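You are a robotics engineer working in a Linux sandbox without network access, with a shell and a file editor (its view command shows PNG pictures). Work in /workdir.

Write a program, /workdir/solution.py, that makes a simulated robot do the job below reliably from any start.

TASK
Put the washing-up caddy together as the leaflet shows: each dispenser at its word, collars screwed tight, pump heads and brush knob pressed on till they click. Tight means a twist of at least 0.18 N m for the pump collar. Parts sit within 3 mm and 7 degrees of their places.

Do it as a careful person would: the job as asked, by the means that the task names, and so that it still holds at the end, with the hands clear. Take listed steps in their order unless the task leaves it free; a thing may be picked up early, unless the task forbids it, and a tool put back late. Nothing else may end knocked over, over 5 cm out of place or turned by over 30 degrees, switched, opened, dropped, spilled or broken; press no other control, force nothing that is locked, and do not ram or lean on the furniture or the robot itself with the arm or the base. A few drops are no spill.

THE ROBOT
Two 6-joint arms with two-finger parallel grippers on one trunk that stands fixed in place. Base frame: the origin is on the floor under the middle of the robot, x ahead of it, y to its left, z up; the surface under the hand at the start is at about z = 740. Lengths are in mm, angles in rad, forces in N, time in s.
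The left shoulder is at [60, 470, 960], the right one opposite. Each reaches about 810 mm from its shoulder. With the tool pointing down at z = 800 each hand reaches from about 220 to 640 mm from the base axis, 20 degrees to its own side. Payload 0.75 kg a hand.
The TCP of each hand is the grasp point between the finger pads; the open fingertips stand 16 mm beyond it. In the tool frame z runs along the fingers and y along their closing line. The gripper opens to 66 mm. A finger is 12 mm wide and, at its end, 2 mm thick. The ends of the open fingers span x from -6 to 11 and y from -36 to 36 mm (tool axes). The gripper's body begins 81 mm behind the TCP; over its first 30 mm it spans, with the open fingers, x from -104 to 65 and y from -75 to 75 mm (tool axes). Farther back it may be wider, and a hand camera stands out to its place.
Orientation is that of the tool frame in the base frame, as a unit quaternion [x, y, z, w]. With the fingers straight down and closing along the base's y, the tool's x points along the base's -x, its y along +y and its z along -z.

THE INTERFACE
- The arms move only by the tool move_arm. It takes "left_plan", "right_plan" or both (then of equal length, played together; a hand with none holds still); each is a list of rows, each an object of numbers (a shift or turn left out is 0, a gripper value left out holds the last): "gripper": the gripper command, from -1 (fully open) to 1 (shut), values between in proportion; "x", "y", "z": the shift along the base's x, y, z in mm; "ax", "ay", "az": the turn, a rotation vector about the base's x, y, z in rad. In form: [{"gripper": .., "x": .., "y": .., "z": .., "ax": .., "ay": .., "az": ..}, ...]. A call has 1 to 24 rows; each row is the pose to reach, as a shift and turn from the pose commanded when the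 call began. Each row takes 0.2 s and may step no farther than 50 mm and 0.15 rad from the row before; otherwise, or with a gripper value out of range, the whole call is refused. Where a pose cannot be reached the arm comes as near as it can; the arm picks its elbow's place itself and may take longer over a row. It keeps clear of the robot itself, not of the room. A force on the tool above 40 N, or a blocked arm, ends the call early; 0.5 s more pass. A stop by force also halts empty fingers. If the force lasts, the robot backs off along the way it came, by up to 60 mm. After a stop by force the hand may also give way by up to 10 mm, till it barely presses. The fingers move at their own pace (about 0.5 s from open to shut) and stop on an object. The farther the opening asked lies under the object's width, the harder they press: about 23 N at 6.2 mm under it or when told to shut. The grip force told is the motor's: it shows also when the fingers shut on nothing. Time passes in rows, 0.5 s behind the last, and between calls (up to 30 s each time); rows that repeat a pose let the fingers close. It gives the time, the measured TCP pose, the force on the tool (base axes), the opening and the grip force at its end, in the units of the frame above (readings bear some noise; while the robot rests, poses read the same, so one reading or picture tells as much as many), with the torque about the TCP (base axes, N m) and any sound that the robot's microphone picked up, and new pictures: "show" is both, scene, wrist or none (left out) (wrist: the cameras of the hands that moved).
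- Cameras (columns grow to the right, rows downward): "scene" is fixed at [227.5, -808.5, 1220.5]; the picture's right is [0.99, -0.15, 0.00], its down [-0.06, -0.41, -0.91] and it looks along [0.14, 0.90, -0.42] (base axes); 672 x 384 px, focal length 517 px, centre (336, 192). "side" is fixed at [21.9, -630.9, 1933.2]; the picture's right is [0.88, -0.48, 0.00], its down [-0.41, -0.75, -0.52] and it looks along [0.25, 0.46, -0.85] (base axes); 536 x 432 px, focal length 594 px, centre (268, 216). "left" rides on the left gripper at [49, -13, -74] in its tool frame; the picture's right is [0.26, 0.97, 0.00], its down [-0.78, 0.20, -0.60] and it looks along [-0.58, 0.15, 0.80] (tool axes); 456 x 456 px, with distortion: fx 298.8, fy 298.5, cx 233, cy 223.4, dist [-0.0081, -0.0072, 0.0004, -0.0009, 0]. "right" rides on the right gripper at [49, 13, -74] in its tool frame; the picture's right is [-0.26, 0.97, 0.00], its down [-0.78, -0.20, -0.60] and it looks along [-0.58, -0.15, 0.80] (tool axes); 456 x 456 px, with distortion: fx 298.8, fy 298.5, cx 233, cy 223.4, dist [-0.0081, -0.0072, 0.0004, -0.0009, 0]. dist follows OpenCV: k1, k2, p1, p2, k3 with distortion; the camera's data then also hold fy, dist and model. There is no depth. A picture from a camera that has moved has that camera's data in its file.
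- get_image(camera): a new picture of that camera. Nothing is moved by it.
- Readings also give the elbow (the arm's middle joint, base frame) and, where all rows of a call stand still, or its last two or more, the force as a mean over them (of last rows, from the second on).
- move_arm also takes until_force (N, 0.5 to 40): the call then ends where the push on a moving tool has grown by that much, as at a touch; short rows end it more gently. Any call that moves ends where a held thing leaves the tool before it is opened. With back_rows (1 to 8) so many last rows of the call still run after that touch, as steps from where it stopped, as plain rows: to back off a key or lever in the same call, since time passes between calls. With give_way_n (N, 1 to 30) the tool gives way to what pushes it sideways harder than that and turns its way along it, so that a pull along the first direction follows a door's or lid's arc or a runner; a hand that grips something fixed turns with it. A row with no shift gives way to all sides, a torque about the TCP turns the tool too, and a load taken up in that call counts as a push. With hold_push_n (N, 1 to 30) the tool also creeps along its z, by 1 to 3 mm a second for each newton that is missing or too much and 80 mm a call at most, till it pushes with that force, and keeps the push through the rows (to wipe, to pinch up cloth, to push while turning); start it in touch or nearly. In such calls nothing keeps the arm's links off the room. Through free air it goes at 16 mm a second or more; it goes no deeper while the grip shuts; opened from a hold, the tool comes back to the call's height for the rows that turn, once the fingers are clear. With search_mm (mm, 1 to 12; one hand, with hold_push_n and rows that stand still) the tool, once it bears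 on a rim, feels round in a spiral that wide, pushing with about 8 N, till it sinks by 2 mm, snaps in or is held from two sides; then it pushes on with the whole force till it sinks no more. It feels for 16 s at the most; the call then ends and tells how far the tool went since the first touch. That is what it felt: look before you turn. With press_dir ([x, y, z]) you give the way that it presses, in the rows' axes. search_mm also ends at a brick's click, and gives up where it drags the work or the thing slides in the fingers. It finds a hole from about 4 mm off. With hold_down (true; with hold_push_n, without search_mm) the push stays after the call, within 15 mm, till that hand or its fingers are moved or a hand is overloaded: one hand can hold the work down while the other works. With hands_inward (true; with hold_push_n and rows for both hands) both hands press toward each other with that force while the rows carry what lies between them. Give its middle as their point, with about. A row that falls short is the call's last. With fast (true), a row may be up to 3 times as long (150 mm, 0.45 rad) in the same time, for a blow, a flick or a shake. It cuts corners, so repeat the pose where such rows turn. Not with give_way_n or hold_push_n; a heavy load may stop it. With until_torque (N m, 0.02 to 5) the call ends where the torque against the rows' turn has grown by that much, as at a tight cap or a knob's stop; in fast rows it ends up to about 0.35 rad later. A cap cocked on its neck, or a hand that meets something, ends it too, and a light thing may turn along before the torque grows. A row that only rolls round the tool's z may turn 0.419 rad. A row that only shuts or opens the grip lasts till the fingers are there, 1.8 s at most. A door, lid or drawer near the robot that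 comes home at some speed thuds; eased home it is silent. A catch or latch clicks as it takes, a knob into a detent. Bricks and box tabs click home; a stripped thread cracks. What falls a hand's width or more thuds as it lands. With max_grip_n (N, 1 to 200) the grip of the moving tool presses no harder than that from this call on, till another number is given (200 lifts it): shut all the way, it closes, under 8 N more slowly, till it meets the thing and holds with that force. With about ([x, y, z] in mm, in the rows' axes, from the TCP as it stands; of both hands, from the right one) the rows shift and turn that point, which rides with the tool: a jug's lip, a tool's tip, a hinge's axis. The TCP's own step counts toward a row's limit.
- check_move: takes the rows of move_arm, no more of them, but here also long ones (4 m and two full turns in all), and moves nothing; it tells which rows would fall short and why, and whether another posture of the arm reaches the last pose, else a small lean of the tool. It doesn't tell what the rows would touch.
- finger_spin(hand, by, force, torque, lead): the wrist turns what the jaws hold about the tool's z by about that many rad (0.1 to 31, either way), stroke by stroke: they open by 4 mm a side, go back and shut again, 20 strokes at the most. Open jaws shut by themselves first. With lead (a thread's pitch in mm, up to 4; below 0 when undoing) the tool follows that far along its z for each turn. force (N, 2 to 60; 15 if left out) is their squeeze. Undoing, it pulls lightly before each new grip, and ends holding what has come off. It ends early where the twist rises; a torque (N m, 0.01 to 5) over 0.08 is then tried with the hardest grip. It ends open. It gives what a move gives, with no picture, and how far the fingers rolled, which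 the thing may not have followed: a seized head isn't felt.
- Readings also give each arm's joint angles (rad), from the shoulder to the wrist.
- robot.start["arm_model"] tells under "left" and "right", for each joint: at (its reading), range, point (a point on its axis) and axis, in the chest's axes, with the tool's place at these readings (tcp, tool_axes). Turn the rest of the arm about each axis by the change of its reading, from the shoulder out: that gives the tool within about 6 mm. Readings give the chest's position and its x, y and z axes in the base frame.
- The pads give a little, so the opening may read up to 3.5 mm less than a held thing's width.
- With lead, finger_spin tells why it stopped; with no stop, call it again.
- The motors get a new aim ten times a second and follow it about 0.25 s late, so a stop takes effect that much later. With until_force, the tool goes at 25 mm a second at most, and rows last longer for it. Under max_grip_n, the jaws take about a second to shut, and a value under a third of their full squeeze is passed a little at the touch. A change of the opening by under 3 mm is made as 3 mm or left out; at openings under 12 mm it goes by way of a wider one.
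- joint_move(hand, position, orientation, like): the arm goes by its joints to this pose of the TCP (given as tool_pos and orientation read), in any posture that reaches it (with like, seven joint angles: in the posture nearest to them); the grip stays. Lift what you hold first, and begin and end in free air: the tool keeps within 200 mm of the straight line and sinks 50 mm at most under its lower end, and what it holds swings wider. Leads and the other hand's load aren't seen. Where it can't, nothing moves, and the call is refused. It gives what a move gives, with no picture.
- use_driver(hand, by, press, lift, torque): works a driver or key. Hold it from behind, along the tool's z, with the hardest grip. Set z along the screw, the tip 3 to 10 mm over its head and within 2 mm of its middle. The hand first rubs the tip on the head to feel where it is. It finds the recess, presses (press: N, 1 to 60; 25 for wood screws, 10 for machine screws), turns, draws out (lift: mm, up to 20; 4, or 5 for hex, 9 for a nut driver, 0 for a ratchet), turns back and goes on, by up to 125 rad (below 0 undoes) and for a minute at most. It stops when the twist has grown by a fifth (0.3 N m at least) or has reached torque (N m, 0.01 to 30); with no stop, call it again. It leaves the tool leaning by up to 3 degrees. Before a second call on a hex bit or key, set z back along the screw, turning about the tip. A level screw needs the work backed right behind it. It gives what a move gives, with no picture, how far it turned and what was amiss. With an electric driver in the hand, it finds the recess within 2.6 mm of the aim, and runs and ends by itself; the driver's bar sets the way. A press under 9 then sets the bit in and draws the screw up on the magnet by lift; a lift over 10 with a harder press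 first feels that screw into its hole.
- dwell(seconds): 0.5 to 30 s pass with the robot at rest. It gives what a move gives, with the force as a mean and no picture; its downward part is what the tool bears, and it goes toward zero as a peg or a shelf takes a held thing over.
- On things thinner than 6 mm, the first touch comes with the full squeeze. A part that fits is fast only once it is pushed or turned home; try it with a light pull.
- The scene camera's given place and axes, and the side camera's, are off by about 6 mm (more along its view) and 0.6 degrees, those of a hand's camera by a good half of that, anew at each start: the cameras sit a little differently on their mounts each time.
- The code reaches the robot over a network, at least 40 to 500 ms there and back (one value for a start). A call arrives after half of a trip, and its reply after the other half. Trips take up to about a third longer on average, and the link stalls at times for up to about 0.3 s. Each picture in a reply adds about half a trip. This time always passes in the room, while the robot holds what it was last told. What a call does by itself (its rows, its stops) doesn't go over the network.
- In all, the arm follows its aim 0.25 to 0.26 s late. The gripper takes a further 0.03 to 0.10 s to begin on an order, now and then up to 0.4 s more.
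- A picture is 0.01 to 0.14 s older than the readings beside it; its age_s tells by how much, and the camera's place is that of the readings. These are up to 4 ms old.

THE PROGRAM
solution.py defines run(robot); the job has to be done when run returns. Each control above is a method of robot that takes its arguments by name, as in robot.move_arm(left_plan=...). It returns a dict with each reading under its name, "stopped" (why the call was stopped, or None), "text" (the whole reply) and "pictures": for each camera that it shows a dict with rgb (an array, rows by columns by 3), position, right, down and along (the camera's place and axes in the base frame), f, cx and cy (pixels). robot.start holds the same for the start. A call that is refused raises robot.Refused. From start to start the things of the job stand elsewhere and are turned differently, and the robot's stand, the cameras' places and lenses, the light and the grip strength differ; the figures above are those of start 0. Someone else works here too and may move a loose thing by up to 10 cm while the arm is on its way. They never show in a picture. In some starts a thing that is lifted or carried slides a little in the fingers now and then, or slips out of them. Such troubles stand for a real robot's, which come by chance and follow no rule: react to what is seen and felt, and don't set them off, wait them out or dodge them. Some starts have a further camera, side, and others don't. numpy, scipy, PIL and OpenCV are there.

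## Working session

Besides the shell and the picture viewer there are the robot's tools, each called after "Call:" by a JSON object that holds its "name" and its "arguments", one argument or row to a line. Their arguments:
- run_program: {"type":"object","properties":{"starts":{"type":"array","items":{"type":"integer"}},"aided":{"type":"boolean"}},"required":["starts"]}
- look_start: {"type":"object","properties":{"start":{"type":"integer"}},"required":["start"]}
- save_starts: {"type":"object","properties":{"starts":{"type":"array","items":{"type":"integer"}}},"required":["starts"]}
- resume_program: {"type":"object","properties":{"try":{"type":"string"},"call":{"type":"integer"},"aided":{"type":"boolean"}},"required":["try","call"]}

Start 0 reads:
clock: 0.0
left_tool_pos: [373.0, 187.1, 1021.4]
left_orientation: [0.001, 1.0, 0.005, -0.006]
left_force: [-0.3, -0.5, -0.2]
left_wrist_torque: [-0.01, -0.02, 0.0]
left_grip_width: 65.9
left_grip_force: 0.0
left_joint angles: [0.735, 0.229, 0.0, 1.401, 0.0, 1.529, 0.731]
left_elbow: [153.2, 385.8, 1239.1]
right_tool_pos: [336.3, -104.0, 993.9]
right_orientation: [-0.003, 1.0, -0.006, -0.005]
right_force: [0.5, 0.4, 0.3]
right_wrist_torque: [-0.02, 0.0, 0.01]
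right_grip_width: 65.9
right_grip_force: 0.0
right_joint angles: [0.923, 0.367, 0.0, 1.29, 0.002, 1.503, 0.918]
right_elbow: [158.0, -339.9, 1218.9]
chest position: [0.1, -0.0, 959.9]
chest axes: [[1.0, 0.0004, 0.0], [-0.0004, 1.0, 0.0], [0.0, 0.0, 1.0]]
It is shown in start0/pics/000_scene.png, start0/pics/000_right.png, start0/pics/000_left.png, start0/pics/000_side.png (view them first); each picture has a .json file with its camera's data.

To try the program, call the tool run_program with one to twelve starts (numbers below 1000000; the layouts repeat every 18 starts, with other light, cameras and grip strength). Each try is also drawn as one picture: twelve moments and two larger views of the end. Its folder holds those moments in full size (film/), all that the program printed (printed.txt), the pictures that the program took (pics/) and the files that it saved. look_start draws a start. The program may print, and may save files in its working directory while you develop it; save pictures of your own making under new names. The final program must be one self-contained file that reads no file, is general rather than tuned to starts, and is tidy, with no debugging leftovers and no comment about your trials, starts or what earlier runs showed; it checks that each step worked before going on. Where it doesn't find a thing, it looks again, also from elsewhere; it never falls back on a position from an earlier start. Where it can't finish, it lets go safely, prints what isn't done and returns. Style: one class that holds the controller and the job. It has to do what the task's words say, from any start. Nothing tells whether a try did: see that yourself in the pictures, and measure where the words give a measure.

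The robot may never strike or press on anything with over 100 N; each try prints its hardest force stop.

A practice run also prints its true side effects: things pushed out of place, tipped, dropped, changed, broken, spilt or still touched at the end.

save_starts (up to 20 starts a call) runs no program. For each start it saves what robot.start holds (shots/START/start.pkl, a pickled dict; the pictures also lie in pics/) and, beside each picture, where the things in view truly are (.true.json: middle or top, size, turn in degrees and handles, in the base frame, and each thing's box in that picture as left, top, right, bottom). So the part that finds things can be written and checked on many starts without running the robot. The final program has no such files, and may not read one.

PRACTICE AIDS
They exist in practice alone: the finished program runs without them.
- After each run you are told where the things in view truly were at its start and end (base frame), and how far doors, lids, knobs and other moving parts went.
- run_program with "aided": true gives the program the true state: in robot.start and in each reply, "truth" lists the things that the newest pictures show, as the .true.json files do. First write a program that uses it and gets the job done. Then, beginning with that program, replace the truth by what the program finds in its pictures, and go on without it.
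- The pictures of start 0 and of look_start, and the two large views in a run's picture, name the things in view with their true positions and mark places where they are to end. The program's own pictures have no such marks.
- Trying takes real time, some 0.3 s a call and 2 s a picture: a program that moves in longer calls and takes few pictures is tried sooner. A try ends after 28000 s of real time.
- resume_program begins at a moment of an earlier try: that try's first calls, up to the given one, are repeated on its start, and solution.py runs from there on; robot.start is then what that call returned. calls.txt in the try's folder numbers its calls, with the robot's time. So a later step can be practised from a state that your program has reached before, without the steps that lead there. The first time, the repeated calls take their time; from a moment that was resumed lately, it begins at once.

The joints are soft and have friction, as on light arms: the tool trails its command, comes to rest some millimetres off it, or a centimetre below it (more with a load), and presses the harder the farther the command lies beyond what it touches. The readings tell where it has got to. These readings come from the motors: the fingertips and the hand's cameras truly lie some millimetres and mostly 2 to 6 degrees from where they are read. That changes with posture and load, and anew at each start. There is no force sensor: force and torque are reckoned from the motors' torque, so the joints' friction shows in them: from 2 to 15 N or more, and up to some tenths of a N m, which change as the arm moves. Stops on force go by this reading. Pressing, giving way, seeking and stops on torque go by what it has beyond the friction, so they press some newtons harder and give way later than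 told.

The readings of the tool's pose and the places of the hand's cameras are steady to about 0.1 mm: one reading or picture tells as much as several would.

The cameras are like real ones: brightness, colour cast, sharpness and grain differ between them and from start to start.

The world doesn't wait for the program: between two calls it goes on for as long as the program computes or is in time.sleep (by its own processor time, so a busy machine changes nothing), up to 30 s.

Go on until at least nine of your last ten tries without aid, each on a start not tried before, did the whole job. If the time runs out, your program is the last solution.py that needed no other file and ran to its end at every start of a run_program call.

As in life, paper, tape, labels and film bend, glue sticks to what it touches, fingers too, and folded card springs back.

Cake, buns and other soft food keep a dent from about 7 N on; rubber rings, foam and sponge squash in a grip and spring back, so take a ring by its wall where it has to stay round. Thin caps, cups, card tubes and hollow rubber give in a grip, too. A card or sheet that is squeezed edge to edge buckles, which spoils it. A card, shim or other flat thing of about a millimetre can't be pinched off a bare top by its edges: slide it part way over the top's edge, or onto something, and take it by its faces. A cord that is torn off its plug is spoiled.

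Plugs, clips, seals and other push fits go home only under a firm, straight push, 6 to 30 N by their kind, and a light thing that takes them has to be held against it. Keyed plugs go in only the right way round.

```bash
cd /workdir; ls -laR . | head -50; for f in start0/pics/*.json; do echo $f; cat $f; echo; done; nproc; free -g; python3 -V; pip list 2>/dev/null
```

```text
.:
total 16
drwxr-xr-x  4 agent agent 4096 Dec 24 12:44 .
drwxr-xr-x 22 root  root  4096 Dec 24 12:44 ..
drwxr-xr-x  2 agent agent 4096 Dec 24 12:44 pics
drwxr-xr-x  3 agent agent 4096 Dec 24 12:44 start0

./pics:
total 8
drwxr-xr-x 2 agent agent 4096 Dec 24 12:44 .
drwxr-xr-x 4 agent agent 4096 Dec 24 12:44 ..

./start0:
total 12
drwxr-xr-x 3 agent agent 4096 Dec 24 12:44 .
drwxr-xr-x 4 agent agent 4096 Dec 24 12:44 ..
drwxr-xr-x 2 agent agent 4096 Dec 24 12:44 pics

./start0/pics:
total 1324
drwxr-xr-x 2 agent agent   4096 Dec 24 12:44 .
drwxr-xr-x 3 agent agent   4096 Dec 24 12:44 ..
-rw-r--r-- 1 agent agent    276 Jan  1  1970 000_left.json
-rw-r--r-- 1 agent agent 267540 Jan  1  1970 000_left.png
-rw-r--r-- 1 agent agent    277 Jan  1  1970 000_right.json
-rw-r--r-- 1 agent agent 289403 Jan  1  1970 000_right.png
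-rw-r--r-- 1 agent agent    197 Jan  1  1970 000_scene.json
-rw-r--r-- 1 agent agent 399955 Jan  1  1970 000_scene.png
-rw-r--r-- 1 agent agent    194 Jan  1  1970 000_side.json
-rw-r--r-- 1 agent agent 367061 Jan  1  1970 000_side.png
start0/pics/000_left.json
{"position": [324.0, 172.9, 1095.5], "right": [-0.2527, 0.9675, 0.0121], "down": [0.7835, 0.1973, 0.5892], "along": [0.5676, 0.1584, -0.8079], "f": 298.8, "cx": 233.0, "cy": 223.4, "fy": 298.5, "dist": [-0.0081, -0.0072, 0.0004, -0.0009, 0], "model": "radial", "age_s": 0.046}
start0/pics/000_right.json
{"position": [289.1, -90.7, 1068.5], "right": [0.2511, 0.9679, -0.0159], "down": [0.7831, -0.1935, 0.5911], "along": [0.569, -0.1608, -0.8065], "f": 298.8, "cx": 233.0, "cy": 223.4, "fy": 298.5, "dist": [-0.0081, -0.0072, 0.0004, -0.0009, 0], "model": "radial", "age_s": 0.027}
start0/pics/000_scene.json
{"position": [227.5, -808.5, 1220.5], "right": [0.9886, -0.1503, 0.0], "down": [-0.0628, -0.4128, -0.9086], "along": [0.1366, 0.8983, -0.4176], "f": 517.4, "cx": 336.0, "cy": 192.0, "age_s": 0.062}
start0/pics/000_side.json
{"position": [21.9, -630.9, 1933.2], "right": [0.8772, -0.48, 0.0], "down": [-0.4096, -0.7485, -0.5215], "along": [0.2503, 0.4575, -0.8532], "f": 593.5, "cx": 268.0, "cy": 216.0, "age_s": 0.114}
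2
               total        used        free      shared  buff/cache   available
Mem:               3           0           3           0           0           3
Swap:              0           0           0
Python 3.13.15
```

View /workdir/start0/pics/000_scene.png

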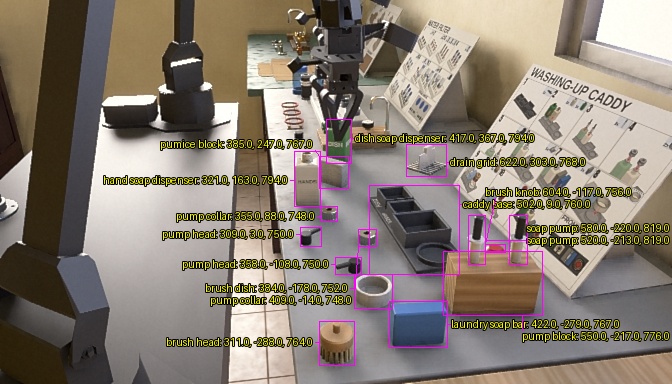

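View /workdir/start0/pics/000_right.png

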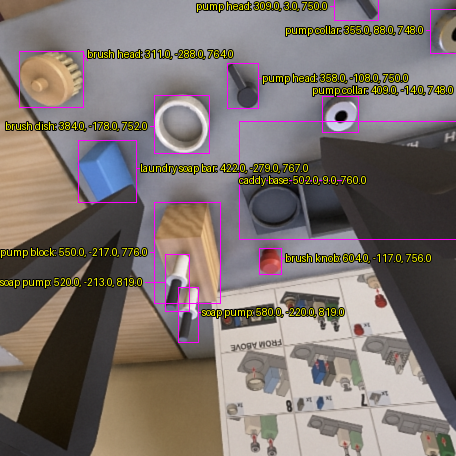

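View /workdir/start0/pics/000_left.png

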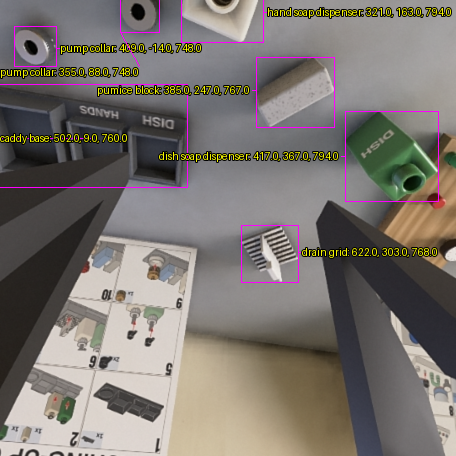

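View /workdir/start0/pics/000_side.png

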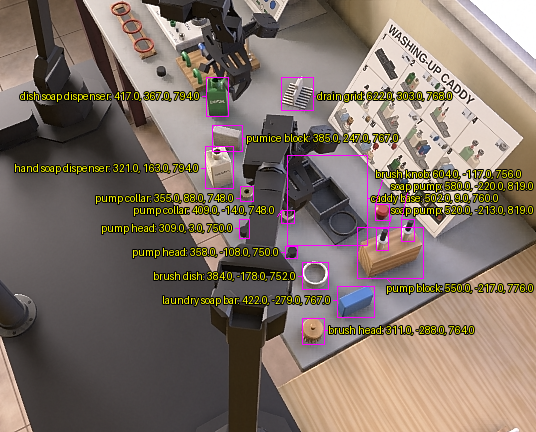

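Call:
{"name": "save_starts", "arguments": {
  "starts": [0,1,2,3,4,5,6,7,8,9,10,11,12,13,14,15,16,17]
}}

```text
shots/0: start.pkl, pics/000_scene.true.json, pics/000_right.true.json, pics/000_left.true.json, pics/000_side.true.json
shots/1: start.pkl, pics/000_scene.true.json, pics/000_right.true.json, pics/000_left.true.json, pics/000_side.true.json
shots/2: start.pkl, pics/000_scene.true.json, pics/000_right.true.json, pics/000_left.true.json, pics/000_side.true.json
shots/3: start.pkl, pics/000_scene.true.json, pics/000_right.true.json, pics/000_left.true.json, pics/000_side.true.json
shots/4: start.pkl, pics/000_scene.true.json, pics/000_right.true.json, pics/000_left.true.json, pics/000_side.true.json
shots/5: start.pkl, pics/000_scene.true.json, pics/000_right.true.json, pics/000_left.true.json, pics/000_side.true.json
shots/6: start.pkl, pics/000_scene.true.json, pics/000_right.true.json, pics/000_left.true.json, pics/000_side.true.json
shots/7: start.pkl, pics/000_scene.true.json, pics/000_right.true.json, pics/000_left.true.json, pics/000_side.true.json
shots/8: start.pkl, pics/000_scene.true.json, pics/000_right.true.json, pics/000_left.true.json, pics/000_side.true.json
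shots/9: start.pkl, pics/000_scene.true.json, pics/000_right.true.json, pics/000_left.true.json, pics/000_side.true.json
shots/10: start.pkl, pics/000_scene.true.json, pics/000_right.true.json, pics/000_left.true.json, pics/000_side.true.json
shots/11: start.pkl, pics/000_scene.true.json, pics/000_right.true.json, pics/000_left.true.json, pics/000_side.true.json
shots/12: start.pkl, pics/000_scene.true.json, pics/000_right.true.json, pics/000_left.true.json, pics/000_side.true.json
shots/13: start.pkl, pics/000_scene.true.json, pics/000_right.true.json, pics/000_left.true.json, pics/000_side.true.json
shots/14: start.pkl, pics/000_scene.true.json, pics/000_right.true.json, pics/000_left.true.json, pics/000_side.true.json
shots/15: start.pkl, pics/000_scene.true.json, pics/000_right.true.json, pics/000_left.true.json, pics/000_side.true.json
shots/16: start.pkl, pics/000_scene.true.json, pics/000_right.true.json, pics/000_left.true.json, pics/000_side.true.json
shots/17: start.pkl, pics/000_scene.true.json, pics/000_right.true.json, pics/000_left.true.json, pics/000_side.true.json
```

```bash
cd /workdir; python3 -c "
import numpy, scipy, cv2, PIL
print(numpy.__version__, scipy.__version__, cv2.__version__, PIL.__version__)"; python3 -c "help('modules')" 2>/dev/null | tail -90; which gcc g++ cc; lscpu | head -30
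```

```text
2.3.5 1.16.1 4.12.0 12.3.0

Please wait a moment while I gather a list of all available modules...

OpenGL              _stat               fcntl               readline
PIL                 _statistics         filecmp             reprlib
__future__          _string             fileinput           resource
__hello__           _strptime           fnmatch             rlcompleter
__phello__          _struct             fractions           robot_link
_abc                _suggestions        fsspec              runpy
_aix_support        _symtable           ftplib              sched
_android_support    _sysconfig          functools           scipy
_apple_support      _sysconfigdata__linux_x86_64-linux-gnu gc                  secrets
_ast                _testbuffer         genericpath         select
_asyncio            _testcapi           getopt              selectors
_bisect             _testclinic         getpass             shelve
_blake2             _testclinic_limited gettext             shlex
_bz2                _testexternalinspection glfw                shutil
_codecs             _testimportmultiple glob                signal
_codecs_cn          _testinternalcapi   graphlib            site
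_codecs_hk          _testlimitedcapi    grp                 smtplib
_codecs_iso2022     _testmultiphase     gzip                socket
_codecs_jp          _testsinglephase    hashlib             socketserver
_codecs_kr          _thread             heapq               sqlite3
_codecs_tw          _threading_local    hmac                sre_compile
_collections        _tokenize           html                sre_constants
_collections_abc    _tracemalloc        http                sre_parse
_colorize           _typing             idlelib             ssl
_compat_pickle      _uuid               imaplib             stat
_compression        _warnings           importlib           statistics
_contextvars        _weakref            importlib_resources string
_csv                _weakrefset         inspect             stringprep
_ctypes             _xxtestfuzz         io                  struct
_ctypes_test        _zoneinfo           ipaddress           subprocess
_curses             abc                 itertools           symtable
_curses_panel       absl                json                sys
_datetime           antigravity         keyword             sysconfig
_dbm                argparse            linecache           syslog
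_decimal            array               locale              tabnanny
_elementtree        ast                 logging             tarfile
_functools          asyncio             lzma                tempfile
_gdbm               atexit              mailbox             termios
_hashlib            base64              marshal             test
_heapq              bdb                 math                textwrap
_imp                binascii            mimetypes           this
_interpchannels     bisect              mmap                threading
_interpqueues       builtins            modulefinder        time
_interpreters       bz2                 mujoco              timeit
_io                 cProfile            multiprocessing     tkinter
_ios_support        calendar            netrc               token
_json               cmath               ntpath              tokenize
_locale             cmd                 nturl2path          tomllib
_lsprof             code                numbers             trace
_lzma               codecs              numpy               traceback
_markupbase         codeop              opcode              tracemalloc
_md5                collections         operator            tty
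_multibytecodec     colorsys            optparse            turtle
_multiprocessing    compileall          os                  turtledemo
_opcode             concurrent          pathlib             types
_opcode_metadata    configparser        pdb                 typing
_operator           contextlib          pickle              typing_extensions
_osx_support        contextvars         pickletools         unicodedata
_pickle             copy                pkgutil             unittest
_posixshmem         copyreg             platform            urllib
_posixsubprocess    csv                 plistlib            uuid
_py_abc             ctypes              poplib              venv
_pydatetime         curses              posix               warnings
_pydecimal          cv2                 posixpath           wave
_pyio               dataclasses         pprint              weakref
_pylong             datetime            profile             webbrowser
_pyrepl             dbm                 pstats              wsgiref
_queue              decimal             pty                 xml
_random             difflib             pwd                 xmlrpc
_sha1               dis                 py_compile          xxlimited
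_sha2               doctest             pyclbr              xxlimited_35
_sha3               email               pydoc               xxsubtype
_signal             encodings           pydoc_data          zipapp
_sitebuiltins       ensurepip           pyexpat             zipfile
_socket             enum                queue               zipimport
_sqlite3            errno               quopri              zipp
_sre                etils               random              zlib
_ssl                faulthandler        re                  zoneinfo

Enter any module name to get more help.  Or, type "modules spam" to search
for modules whose name or summary contain the string "spam".
which: no gcc in (/usr/local/sbin:/usr/local/bin:/usr/sbin:/usr/bin:/sbin:/bin)
which: no g++ in (/usr/local/sbin:/usr/local/bin:/usr/sbin:/usr/bin:/sbin:/bin)
which: no cc in (/usr/local/sbin:/usr/local/bin:/usr/sbin:/usr/bin:/sbin:/bin)
bash: lscpu: command not found
```

```bash
cd /workdir; ls -R shots/0; cat shots/0/pics/000_scene.true.json; echo; python3 -c "
import pickle
d=pickle.load(open('shots/0/start.pkl','rb'))
for k,v in d.items():
    if k=='pictures':
        for c,p in v.items():
            print(c,{a:(b if a!='rgb' else b.shape) for a,b in p.items()})
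    else: print(k,':',v)
"
```

```text
shots/0:
pics
start.pkl

shots/0/pics:
000_left.json
000_left.png
000_left.true.json
000_right.json
000_right.png
000_right.true.json
000_scene.json
000_scene.png
000_scene.true.json
000_side.json
000_side.png
000_side.true.json
{"time_s": 0.0, "things": [{"name": "caddy base", "centre": [502.0, 9.0, 760.0], "size": [280.0, 92.0, 40.0], "yaw": -86.0, "tilt": 0, "foot_top_z": [740.0, 780.0], "box": [369, 185, 459, 274]}, {"name": "dish soap dispenser", "centre": [417.0, 367.0, 794.0], "size": [50.0, 50.0, 108.0], "yaw": -117.0, "tilt": 0, "foot_top_z": [740.0, 848.0], "box": [326, 119, 351, 163]}, {"name": "soap pump", "centre": [520.0, -213.0, 819.0], "size": [23.0, 23.0, 135.0], "yaw": -97.0, "tilt": 0, "foot_top_z": [751.0, 886.0], "box": [468, 215, 485, 264]}, {"name": "hand soap dispenser", "centre": [321.0, 163.0, 794.0], "size": [50.0, 50.0, 108.0], "yaw": -7.0, "tilt": 0, "foot_top_z": [740.0, 848.0], "box": [294, 151, 320, 206]}, {"name": "soap pump", "centre": [580.0, -220.0, 819.0], "size": [23.0, 23.0, 135.0], "yaw": -97.0, "tilt": 0, "foot_top_z": [751.0, 886.0], "box": [509, 215, 527, 264]}, {"name": "drain grid", "centre": [622.0, 303.0, 768.0], "size": [66.0, 74.0, 56.0], "yaw": 131.0, "tilt": 0, "foot_top_z": [740.0, 796.0], "box": [406, 144, 446, 176]}, {"name": "pumice block", "centre": [385.0, 247.0, 767.0], "size": [25.0, 70.0, 54.0], "yaw": 45.0, "tilt": 0, "foot_top_z": [740.0, 794.0], "box": [319, 156, 348, 188]}, {"name": "laundry soap bar", "centre": [422.0, -279.0, 767.0], "size": [25.0, 70.0, 54.0], "yaw": 87.0, "tilt": 0, "foot_top_z": [740.0, 794.0], "box": [389, 301, 447, 347]}, {"name": "brush dish", "centre": [384.0, -178.0, 752.0], "size": [56.0, 56.0, 24.0], "yaw": -21.0, "tilt": 0, "foot_top_z": [740.0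, 764.0], "box": [354, 274, 392, 308]}, {"name": "brush head", "centre": [311.0, -288.0, 764.0], "size": [44.0, 44.0, 48.0], "yaw": -139.0, "tilt": 0, "foot_top_z": [740.0, 788.0], "box": [319, 321, 354, 365]}, {"name": "pump collar", "centre": [409.0, -14.0, 748.0], "size": [32.0, 32.0, 17.0], "yaw": -70.0, "tilt": 0, "foot_top_z": [740.0, 757.0], "box": [358, 229, 376, 246]}, {"name": "pump head", "centre": [309.0, 3.0, 750.0], "size": [21.0, 45.0, 20.0], "yaw": 125.0, "tilt": 0, "foot_top_z": [740.0, 760.0], "box": [300, 227, 321, 246]}, {"name": "pump collar", "centre": [355.0, 88.0, 748.0], "size": [32.0, 32.0, 17.0], "yaw": -33.0, "tilt": 0, "foot_top_z": [740.0, 757.0], "box": [321, 206, 337, 221]}, {"name": "pump head", "centre": [358.0, -108.0, 750.0], "size": [21.0, 45.0, 20.0], "yaw": -72.0, "tilt": 0, "foot_top_z": [740.0, 760.0], "box": [335, 257, 361, 274]}, {"name": "brush knob", "centre": [604.0, -117.0, 756.0], "size": [32.0, 32.0, 32.0], "yaw": 68.0, "tilt": 0, "foot_top_z": [740.0, 772.0], "box": [485, 244, 505, 252]}, {"name": "pump block", "centre": [550.0, -217.0, 776.0], "size": [56.0, 120.0, 72.0], "yaw": -97.0, "tilt": 0, "foot_top_z": [740.0, 812.0], "box": [443, 251, 542, 315]}]}
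stopped : None
text : clock: 0.0
left_tool_pos: [373.0, 187.1, 1021.4]
left_orientation: [0.001, 1.0, 0.005, -0.006]
left_force: [-0.3, -0.5, -0.2]
left_wrist_torque: [-0.01, -0.02, 0.0]
left_grip_width: 65.9
left_grip_force: 0.0
left_joint angles: [0.735, 0.229, 0.0, 1.401, 0.0, 1.529, 0.731]
left_elbow: [153.2, 385.8, 1239.1]
right_tool_pos: [336.3, -104.0, 993.9]
right_orientation: [-0.003, 1.0, -0.006, -0.005]
right_force: [0.5, 0.4, 0.3]
right_wrist_torque: [-0.02, 0.0, 0.01]
right_grip_width: 65.9
right_grip_force: 0.0
right_joint angles: [0.923, 0.367, 0.0, 1.29, 0.002, 1.503, 0.918]
right_elbow: [158.0, -339.9, 1218.9]
chest position: [0.1, -0.0, 959.9]
chest axes: [[1.0, 0.0004, 0.0], [-0.0004, 1.0, 0.0], [0.0, 0.0, 1.0]]
clock : 0.0
left_tool_pos : [373.0, 187.1, 1021.4]
left_orientation : [0.001, 1.0, 0.005, -0.006]
left_force : [-0.3, -0.5, -0.2]
left_wrist_torque : [-0.01, -0.02, 0.0]
left_grip_width : 65.9
left_grip_force : 0.0
left_joint angles : [0.735, 0.229, 0.0, 1.401, 0.0, 1.529, 0.731]
left_elbow : [153.2, 385.8, 1239.1]
right_tool_pos : [336.3, -104.0, 993.9]
right_orientation : [-0.003, 1.0, -0.006, -0.005]
right_force : [0.5, 0.4, 0.3]
right_wrist_torque : [-0.02, 0.0, 0.01]
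right_grip_width : 65.9
right_grip_force : 0.0
right_joint angles : [0.923, 0.367, 0.0, 1.29, 0.002, 1.503, 0.918]
right_elbow : [158.0, -339.9, 1218.9]
chest position : [0.1, -0.0, 959.9]
chest axes : [[1.0, 0.0004, 0.0], [-0.0004, 1.0, 0.0], [0.0, 0.0, 1.0]]
scene {'position': array([ 227.5, -808.5, 1220.5]), 'right': array([ 0.9886, -0.1503,  0.    ]), 'down': array([-0.0628, -0.4128, -0.9086]), 'along': array([ 0.1366,  0.8983, -0.4176]), 'f': 517.4, 'cx': 336.0, 'cy': 192.0, 'age_s': 0.062, 'rgb': (384, 672, 3)}
right {'position': array([ 289.1,  -90.7, 1068.5]), 'right': array([ 0.2511,  0.9679, -0.0159]), 'down': array([ 0.7831, -0.1935,  0.5911]), 'along': array([ 0.569 , -0.1608, -0.8065]), 'f': 298.8, 'cx': 233.0, 'cy': 223.4, 'fy': 298.5, 'dist': array([-0.0081, -0.0072,  0.0004, -0.0009,  0.    ]), 'model': 'radial', 'age_s': 0.027, 'rgb': (456, 456, 3)}
left {'position': array([ 324. ,  172.9, 1095.5]), 'right': array([-0.2527,  0.9675,  0.0121]), 'down': array([0.7835, 0.1973, 0.5892]), 'along': array([ 0.5676,  0.1584, -0.8079]), 'f': 298.8, 'cx': 233.0, 'cy': 223.4, 'fy': 298.5, 'dist': array([-0.0081, -0.0072,  0.0004, -0.0009,  0.    ]), 'model': 'radial', 'age_s': 0.046, 'rgb': (456, 456, 3)}
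side {'position': array([  21.9, -630.9, 1933.2]), 'right': array([ 0.8772, -0.48  ,  0.    ]), 'down': array([-0.4096, -0.7485, -0.5215]), 'along': array([ 0.2503,  0.4575, -0.8532]), 'f': 593.5, 'cx': 268.0, 'cy': 216.0, 'age_s': 0.114, 'rgb': (432, 536, 3)}
arm_model : {'left': {'at': [0.73531, 0.22829, 0.0, 1.4008, 0.00017, 1.52873, 0.73147], 'range': [[-3.05433, 3.05433], [-1.81514, 1.22173], [0.0, 0.0], [0.03491, 3.10669], [-3.05433, 3.05433], [-1.8326, 2.19911], [-3.05433, 3.05433]], 'point': [[60.0, 470.0, -48.0], [60.0, 470.0, 0.0], [60.0, 470.0, 0.0], [153.4, 385.5, 278.7], [301.4, 251.6, 267.1], [375.5, 184.6, 261.2], [374.2, 185.7, 156.5]], 'axis': [[0.0, 0.0, -1.0], [0.6708, 0.7416, 0.0], [0.0, 0.0, 0.0], [0.6708, 0.7416, 0.0], [-0.7403, 0.6697, 0.0583], [0.6708, 0.7416, -0.0002], [0.0122, -0.0108, 0.9999]], 'slides': [False, False, False, False, False, False, False], 'tcp': [373.1, 186.8, 61.5], 'tool_axes': [[-0.9999, 0.0029, 0.0114], [0.0031, 0.9999, 0.0108], [-0.0114, 0.0108, -0.9999]]}, 'right': {'at': [0.92363, 0.36565, 0.0, 1.28893, 0.00087, 1.50343, 0.91735], 'range': [[-3.05433, 3.05433], [-1.81514, 1.22173], [0.0, 0.0], [0.03491, 3.10669], [-3.05433, 3.05433], [-1.8326, 2.19911], [-3.05433, 3.05433]], 'point': [[60.0, -470.0, -48.1], [60.0, -470.0, 0.0], [60.0, -470.0, 0.0], [158.2, -340.1, 258.9], [278.4, -181.1, 242.1], [338.5, -101.6, 233.8], [337.3, -102.9, 129.0]], 'axis': [[0.0, 0.0, 1.0], [-0.7978, 0.6029, 0.0], [0.0, 0.0, 0.0], [-0.7978, 0.6029, 0.0], [0.6008, 0.795, -0.0837], [-0.7977, 0.603, 0.0009], [-0.0107, -0.0126, -0.9999]], 'slides': [False, False, False, False, False, False, False], 'tcp': [336.4, -104.1, 34.0], 'tool_axes': [[-0.9999, -0.0054, 0.0099], [-0.0055, 0.9999, -0.0126], [-0.0099, -0.0126, -0.9999]]}}
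```

```bash
cd /workdir; mkdir -p v; cat > tools.py <<'E'
import numpy as np, cv2, json, pickle, glob, os
from PIL import Image
def mont(ims, cols, out, scale=1):
    ims=[cv2.resize(i,None,fx=scale,fy=scale,interpolation=cv2.INTER_CUBIC if scale>1 else cv2.INTER_AREA) for i in ims]
    h=max(i.shape[0] for i in ims); w=max(i.shape[1] for i in ims)
    rows=(len(ims)+cols-1)//cols
    M=np.zeros((rows*h,cols*w,3),np.uint8)
    for k,i in enumerate(ims):
        r,c=divmod(k,cols); M[r*h:r*h+i.shape[0],c*w:c*w+i.shape[1]]=i
    Image.fromarray(M).save(out)
def rd(p): return np.array(Image.open(p).convert('RGB'))
E
python3 -c "
from tools import *
mont([rd(f'shots/{s}/pics/000_scene.png') for s in range(9)],3,'v/a.png')
mont([rd(f'shots/{s}/pics/000_scene.png') for s in range(9,18)],3,'v/b.png')
mont([rd('shots/0/pics/000_scene.png')[40:320,480:]],1,'v/c.png',4)
for s in range(18):
    T={}
    d=pickle.load(open(f'shots/{s}/start.pkl','rb'))
    L=[]
    for c in ['scene','side','left','right']:
        for t in json.load(open(f'shots/{s}/pics/000_{c}.true.json'))['things']:
            k=(t['name'],tuple(t['centre']))
            if k not in T: T[k]=t
    print(s,d['left_tool_pos'],d['right_tool_pos'],d['chest position'],d['pictures']['scene']['position'])
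    for k in sorted(T): t=T[k]; print('    ',t['name'],t['centre'],t['size'],t['yaw'],t['tilt'],t['foot_top_z']) if s<4 else None
"
```

```text
0 [373.0, 187.1, 1021.4] [336.3, -104.0, 993.9] [0.1, -0.0, 959.9] [ 227.5 -808.5 1220.5]
     brush dish [384.0, -178.0, 752.0] [56.0, 56.0, 24.0] -21.0 0 [740.0, 764.0]
     brush head [311.0, -288.0, 764.0] [44.0, 44.0, 48.0] -139.0 0 [740.0, 788.0]
     brush knob [604.0, -117.0, 756.0] [32.0, 32.0, 32.0] 68.0 0 [740.0, 772.0]
     caddy base [502.0, 9.0, 760.0] [280.0, 92.0, 40.0] -86.0 0 [740.0, 780.0]
     dish soap dispenser [417.0, 367.0, 794.0] [50.0, 50.0, 108.0] -117.0 0 [740.0, 848.0]
     drain grid [622.0, 303.0, 768.0] [66.0, 74.0, 56.0] 131.0 0 [740.0, 796.0]
     hand soap dispenser [321.0, 163.0, 794.0] [50.0, 50.0, 108.0] -7.0 0 [740.0, 848.0]
     laundry soap bar [422.0, -279.0, 767.0] [25.0, 70.0, 54.0] 87.0 0 [740.0, 794.0]
     pumice block [385.0, 247.0, 767.0] [25.0, 70.0, 54.0] 45.0 0 [740.0, 794.0]
     pump block [550.0, -217.0, 776.0] [56.0, 120.0, 72.0] -97.0 0 [740.0, 812.0]
     pump collar [355.0, 88.0, 748.0] [32.0, 32.0, 17.0] -33.0 0 [740.0, 757.0]
     pump collar [409.0, -14.0, 748.0] [32.0, 32.0, 17.0] -70.0 0 [740.0, 757.0]
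     pump head [309.0, 3.0, 750.0] [21.0, 45.0, 20.0] 125.0 0 [740.0, 760.0]
     pump head [358.0, -108.0, 750.0] [21.0, 45.0, 20.0] -72.0 0 [740.0, 760.0]
     soap pump [520.0, -213.0, 819.0] [23.0, 23.0, 135.0] -97.0 0 [751.0, 886.0]
     soap pump [580.0, -220.0, 819.0] [23.0, 23.0, 135.0] -97.0 0 [751.0, 886.0]
1 [397.5, 345.0, 1066.2] [284.7, -46.3, 1068.1] [0.0, -0.2, 959.9] [  93.6 -665.3 1167.3]
     brush dish [302.0, -85.0, 752.0] [56.0, 56.0, 24.0] -47.0 0 [740.0, 764.0]
     brush head [290.0, -174.0, 764.0] [44.0, 44.0, 48.0] -172.0 0 [740.0, 788.0]
     brush knob [527.0, 38.0, 756.0] [32.0, 32.0, 32.0] 69.0 0 [740.0, 772.0]
     caddy base [433.0, 110.0, 760.0] [280.0, 92.0, 40.0] -90.0 0 [740.0, 780.0]
     dish soap dispenser [408.0, 480.0, 794.0] [50.0, 50.0, 108.0] -128.0 0 [740.0, 848.0]
     drain grid [566.0, 195.0, 768.0] [66.0, 74.0, 56.0] -85.0 0 [740.0, 796.0]
     filter spout [496.0, 576.0, 812.0] [24.0, 62.0, 128.0] -90.0 0 [748.0, 876.0]
     hand soap dispenser [349.0, 366.0, 794.0] [50.0, 50.0, 108.0] 68.0 0 [740.0, 848.0]
     laundry soap bar [547.0, -89.0, 767.0] [25.0, 70.0, 54.0] -111.0 0 [740.0, 794.0]
     pumice block [348.0, 108.0, 767.0] [25.0, 70.0, 54.0] 3.0 0 [740.0, 794.0]
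     pump collar [276.0, 209.0, 748.0] [32.0, 32.0, 17.0] 179.0 0 [740.0, 757.0]
     pump collar [277.0, 317.0, 748.0] [32.0, 32.0, 17.0] -32.0 0 [740.0, 757.0]
     pump head [287.0, 105.0, 750.0] [21.0, 45.0, 20.0] 3.0 0 [740.0, 760.0]
     pump head [332.0, -10.0, 750.0] [21.0, 45.0, 20.0] -114.0 0 [740.0, 760.0]
     soap pump [475.0, -186.0, 819.0] [23.0, 23.0, 135.0] -85.0 0 [751.0, 886.0]
     soap pump [535.0, -181.0, 819.0] [23.0, 23.0, 135.0] -85.0 0 [751.0, 886.0]
2 [401.8, 285.0, 1060.7] [286.4, -30.9, 954.1] [0.0, -0.1, 960.0] [-251.8 -540.3 1128.9]
     brush dish [292.0, -47.0, 752.0] [56.0, 56.0, 24.0] -166.0 0 [740.0, 764.0]
     brush head [290.0, -232.0, 764.0] [44.0, 44.0, 48.0] 124.0 0 [740.0, 788.0]
     brush knob [482.0, 71.0, 756.0] [32.0, 32.0, 32.0] 148.0 0 [740.0, 772.0]
     caddy base [550.0, 278.0, 760.0] [280.0, 92.0, 40.0] 89.0 0 [740.0, 780.0]
     dish soap dispenser [451.0, 337.0, 794.0] [50.0, 50.0, 108.0] -103.0 0 [740.0, 848.0]
     drain grid [320.0, 337.0, 768.0] [66.0, 74.0, 56.0] 122.0 0 [740.0, 796.0]
     hand soap dispenser [401.0, 238.0, 794.0] [50.0, 50.0, 108.0] -108.0 0 [740.0, 848.0]
     laundry soap bar [432.0, -20.0, 767.0] [25.0, 70.0, 54.0] -99.0 0 [740.0, 794.0]
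     pumice block [346.0, 145.0, 767.0] [25.0, 70.0, 54.0] 135.0 0 [740.0, 794.0]
     pump block [484.0, -174.0, 776.0] [56.0, 120.0, 72.0] -97.0 0 [740.0, 812.0]
     pump collar [386.0, 71.0, 748.0] [32.0, 32.0, 17.0] -140.0 0 [740.0, 757.0]
     pump collar [450.0, 157.0, 748.0] [32.0, 32.0, 17.0] -117.0 0 [740.0, 757.0]
     pump head [291.0, 38.0, 750.0] [21.0, 45.0, 20.0] -79.0 0 [740.0, 760.0]
     pump head [495.0, -99.0, 750.0] [21.0, 45.0, 20.0] -46.0 0 [740.0, 760.0]
     soap pump [455.0, -170.0, 819.0] [23.0, 23.0, 135.0] -97.0 0 [751.0, 886.0]
     soap pump [514.0, -178.0, 819.0] [23.0, 23.0, 135.0] -97.0 0 [751.0, 886.0]
3 [285.9, 39.3, 1050.4] [351.6, -225.5, 1052.2] [-0.0, 0.0, 959.9] [  13.1 1001.4 1355.6]
     brush dish [326.0, -244.0, 752.0] [56.0, 56.0, 24.0] -126.0 0 [740.0, 764.0]
     brush head [353.0, -367.0, 764.0] [44.0, 44.0, 48.0] 85.0 0 [740.0, 788.0]
     brush knob [595.0, -218.0, 756.0] [32.0, 32.0, 32.0] 102.0 0 [740.0, 772.0]
     caddy base [483.0, -90.0, 760.0] [280.0, 92.0, 40.0] -90.0 0 [740.0, 780.0]
     dish soap dispenser [565.0, 224.0, 794.0] [50.0, 50.0, 108.0] 16.0 0 [740.0, 848.0]
     drain grid [349.0, 170.0, 768.0] [66.0, 74.0, 56.0] -163.0 0 [740.0, 796.0]
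     hand soap dispenser [594.0, 131.0, 794.0] [50.0, 50.0, 108.0] 32.0 0 [740.0, 848.0]
     laundry soap bar [597.0, -307.0, 767.0] [25.0, 70.0, 54.0] 67.0 0 [740.0, 794.0]
     pumice block [615.0, -71.0, 767.0] [25.0, 70.0, 54.0] -158.0 0 [740.0, 794.0]
     pump block [475.0, -365.0, 776.0] [56.0, 120.0, 72.0] -73.0 0 [740.0, 812.0]
     pump collar [329.0, -63.0, 748.0] [32.0, 32.0, 17.0] -18.0 0 [740.0, 757.0]
     pump collar [369.0, 26.0, 748.0] [32.0, 32.0, 17.0] 18.0 0 [740.0, 757.0]
     pump head [300.0, -121.0, 750.0] [21.0, 45.0, 20.0] -75.0 0 [740.0, 760.0]
     pump head [388.0, -98.0, 750.0] [21.0, 45.0, 20.0] -48.0 0 [740.0, 760.0]
     soap pump [446.0, -373.0, 819.0] [23.0, 23.0, 135.0] -73.0 0 [751.0, 886.0]
     soap pump [503.0, -356.0, 819.0] [23.0, 23.0, 135.0] -73.0 0 [751.0, 886.0]
4 [262.0, 121.4, 1080.7] [382.4, -164.4, 979.7] [0.0, -0.1, 959.9] [ 139.5  800.9 1177.1]
5 [327.4, 131.4, 999.6] [327.5, -130.0, 1028.1] [-0.0, -0.0, 960.1] [  -20.6 -1159.2  1119. ]
6 [335.8, 108.1, 981.3] [311.0, -167.5, 1058.7] [-0.0, 0.1, 960.1] [  82.   767.1 1102.8]
7 [328.0, 130.8, 1024.1] [336.5, -105.1, 1009.8] [0.2, 0.0, 959.9] [ 197.1  790.7 1119.7]
8 [347.8, 231.9, 1080.3] [345.4, -72.0, 1026.4] [-0.1, -0.0, 960.0] [ 189.7  806.6 1223. ]
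9 [373.6, 184.1, 999.4] [325.7, -135.6, 1020.8] [-0.1, 0.1, 960.1] [  123.1 -1094.   1226.6]
10 [421.1, 279.2, 1023.8] [372.9, -653.5, 1029.8] [-0.1, -0.0, 959.9] [  81.7  848.4 1067. ]
11 [332.7, 116.6, 1019.0] [384.5, -160.3, 980.9] [0.0, -0.1, 960.1] [  103.4 -1113.4  1275. ]
12 [322.0, 143.8, 1000.4] [325.9, -134.0, 1002.7] [0.1, -0.2, 960.0] [  80.   744.3 1116.7]
13 [377.0, 178.3, 976.0] [321.2, -146.7, 1035.9] [-0.1, -0.0, 960.0] [  50.9 -740.6 1220.2]
14 [337.5, 246.3, 1047.7] [283.0, -54.9, 1059.2] [0.1, 0.1, 960.0] [   2.9 1205.8 1246. ]
15 [362.5, 207.4, 1048.1] [344.6, -692.4, 976.4] [0.1, 0.0, 960.0] [  42.3 1048.5 1339.1]
16 [386.7, 156.3, 976.5] [339.8, -91.8, 1020.5] [0.1, -0.1, 960.2] [ 166.6 -809.2 1113.5]
17 [425.1, 365.5, 988.5] [286.9, -28.5, 1018.4] [0.0, -0.1, 959.7] [ 289.7 -702.4 1089.1]
```

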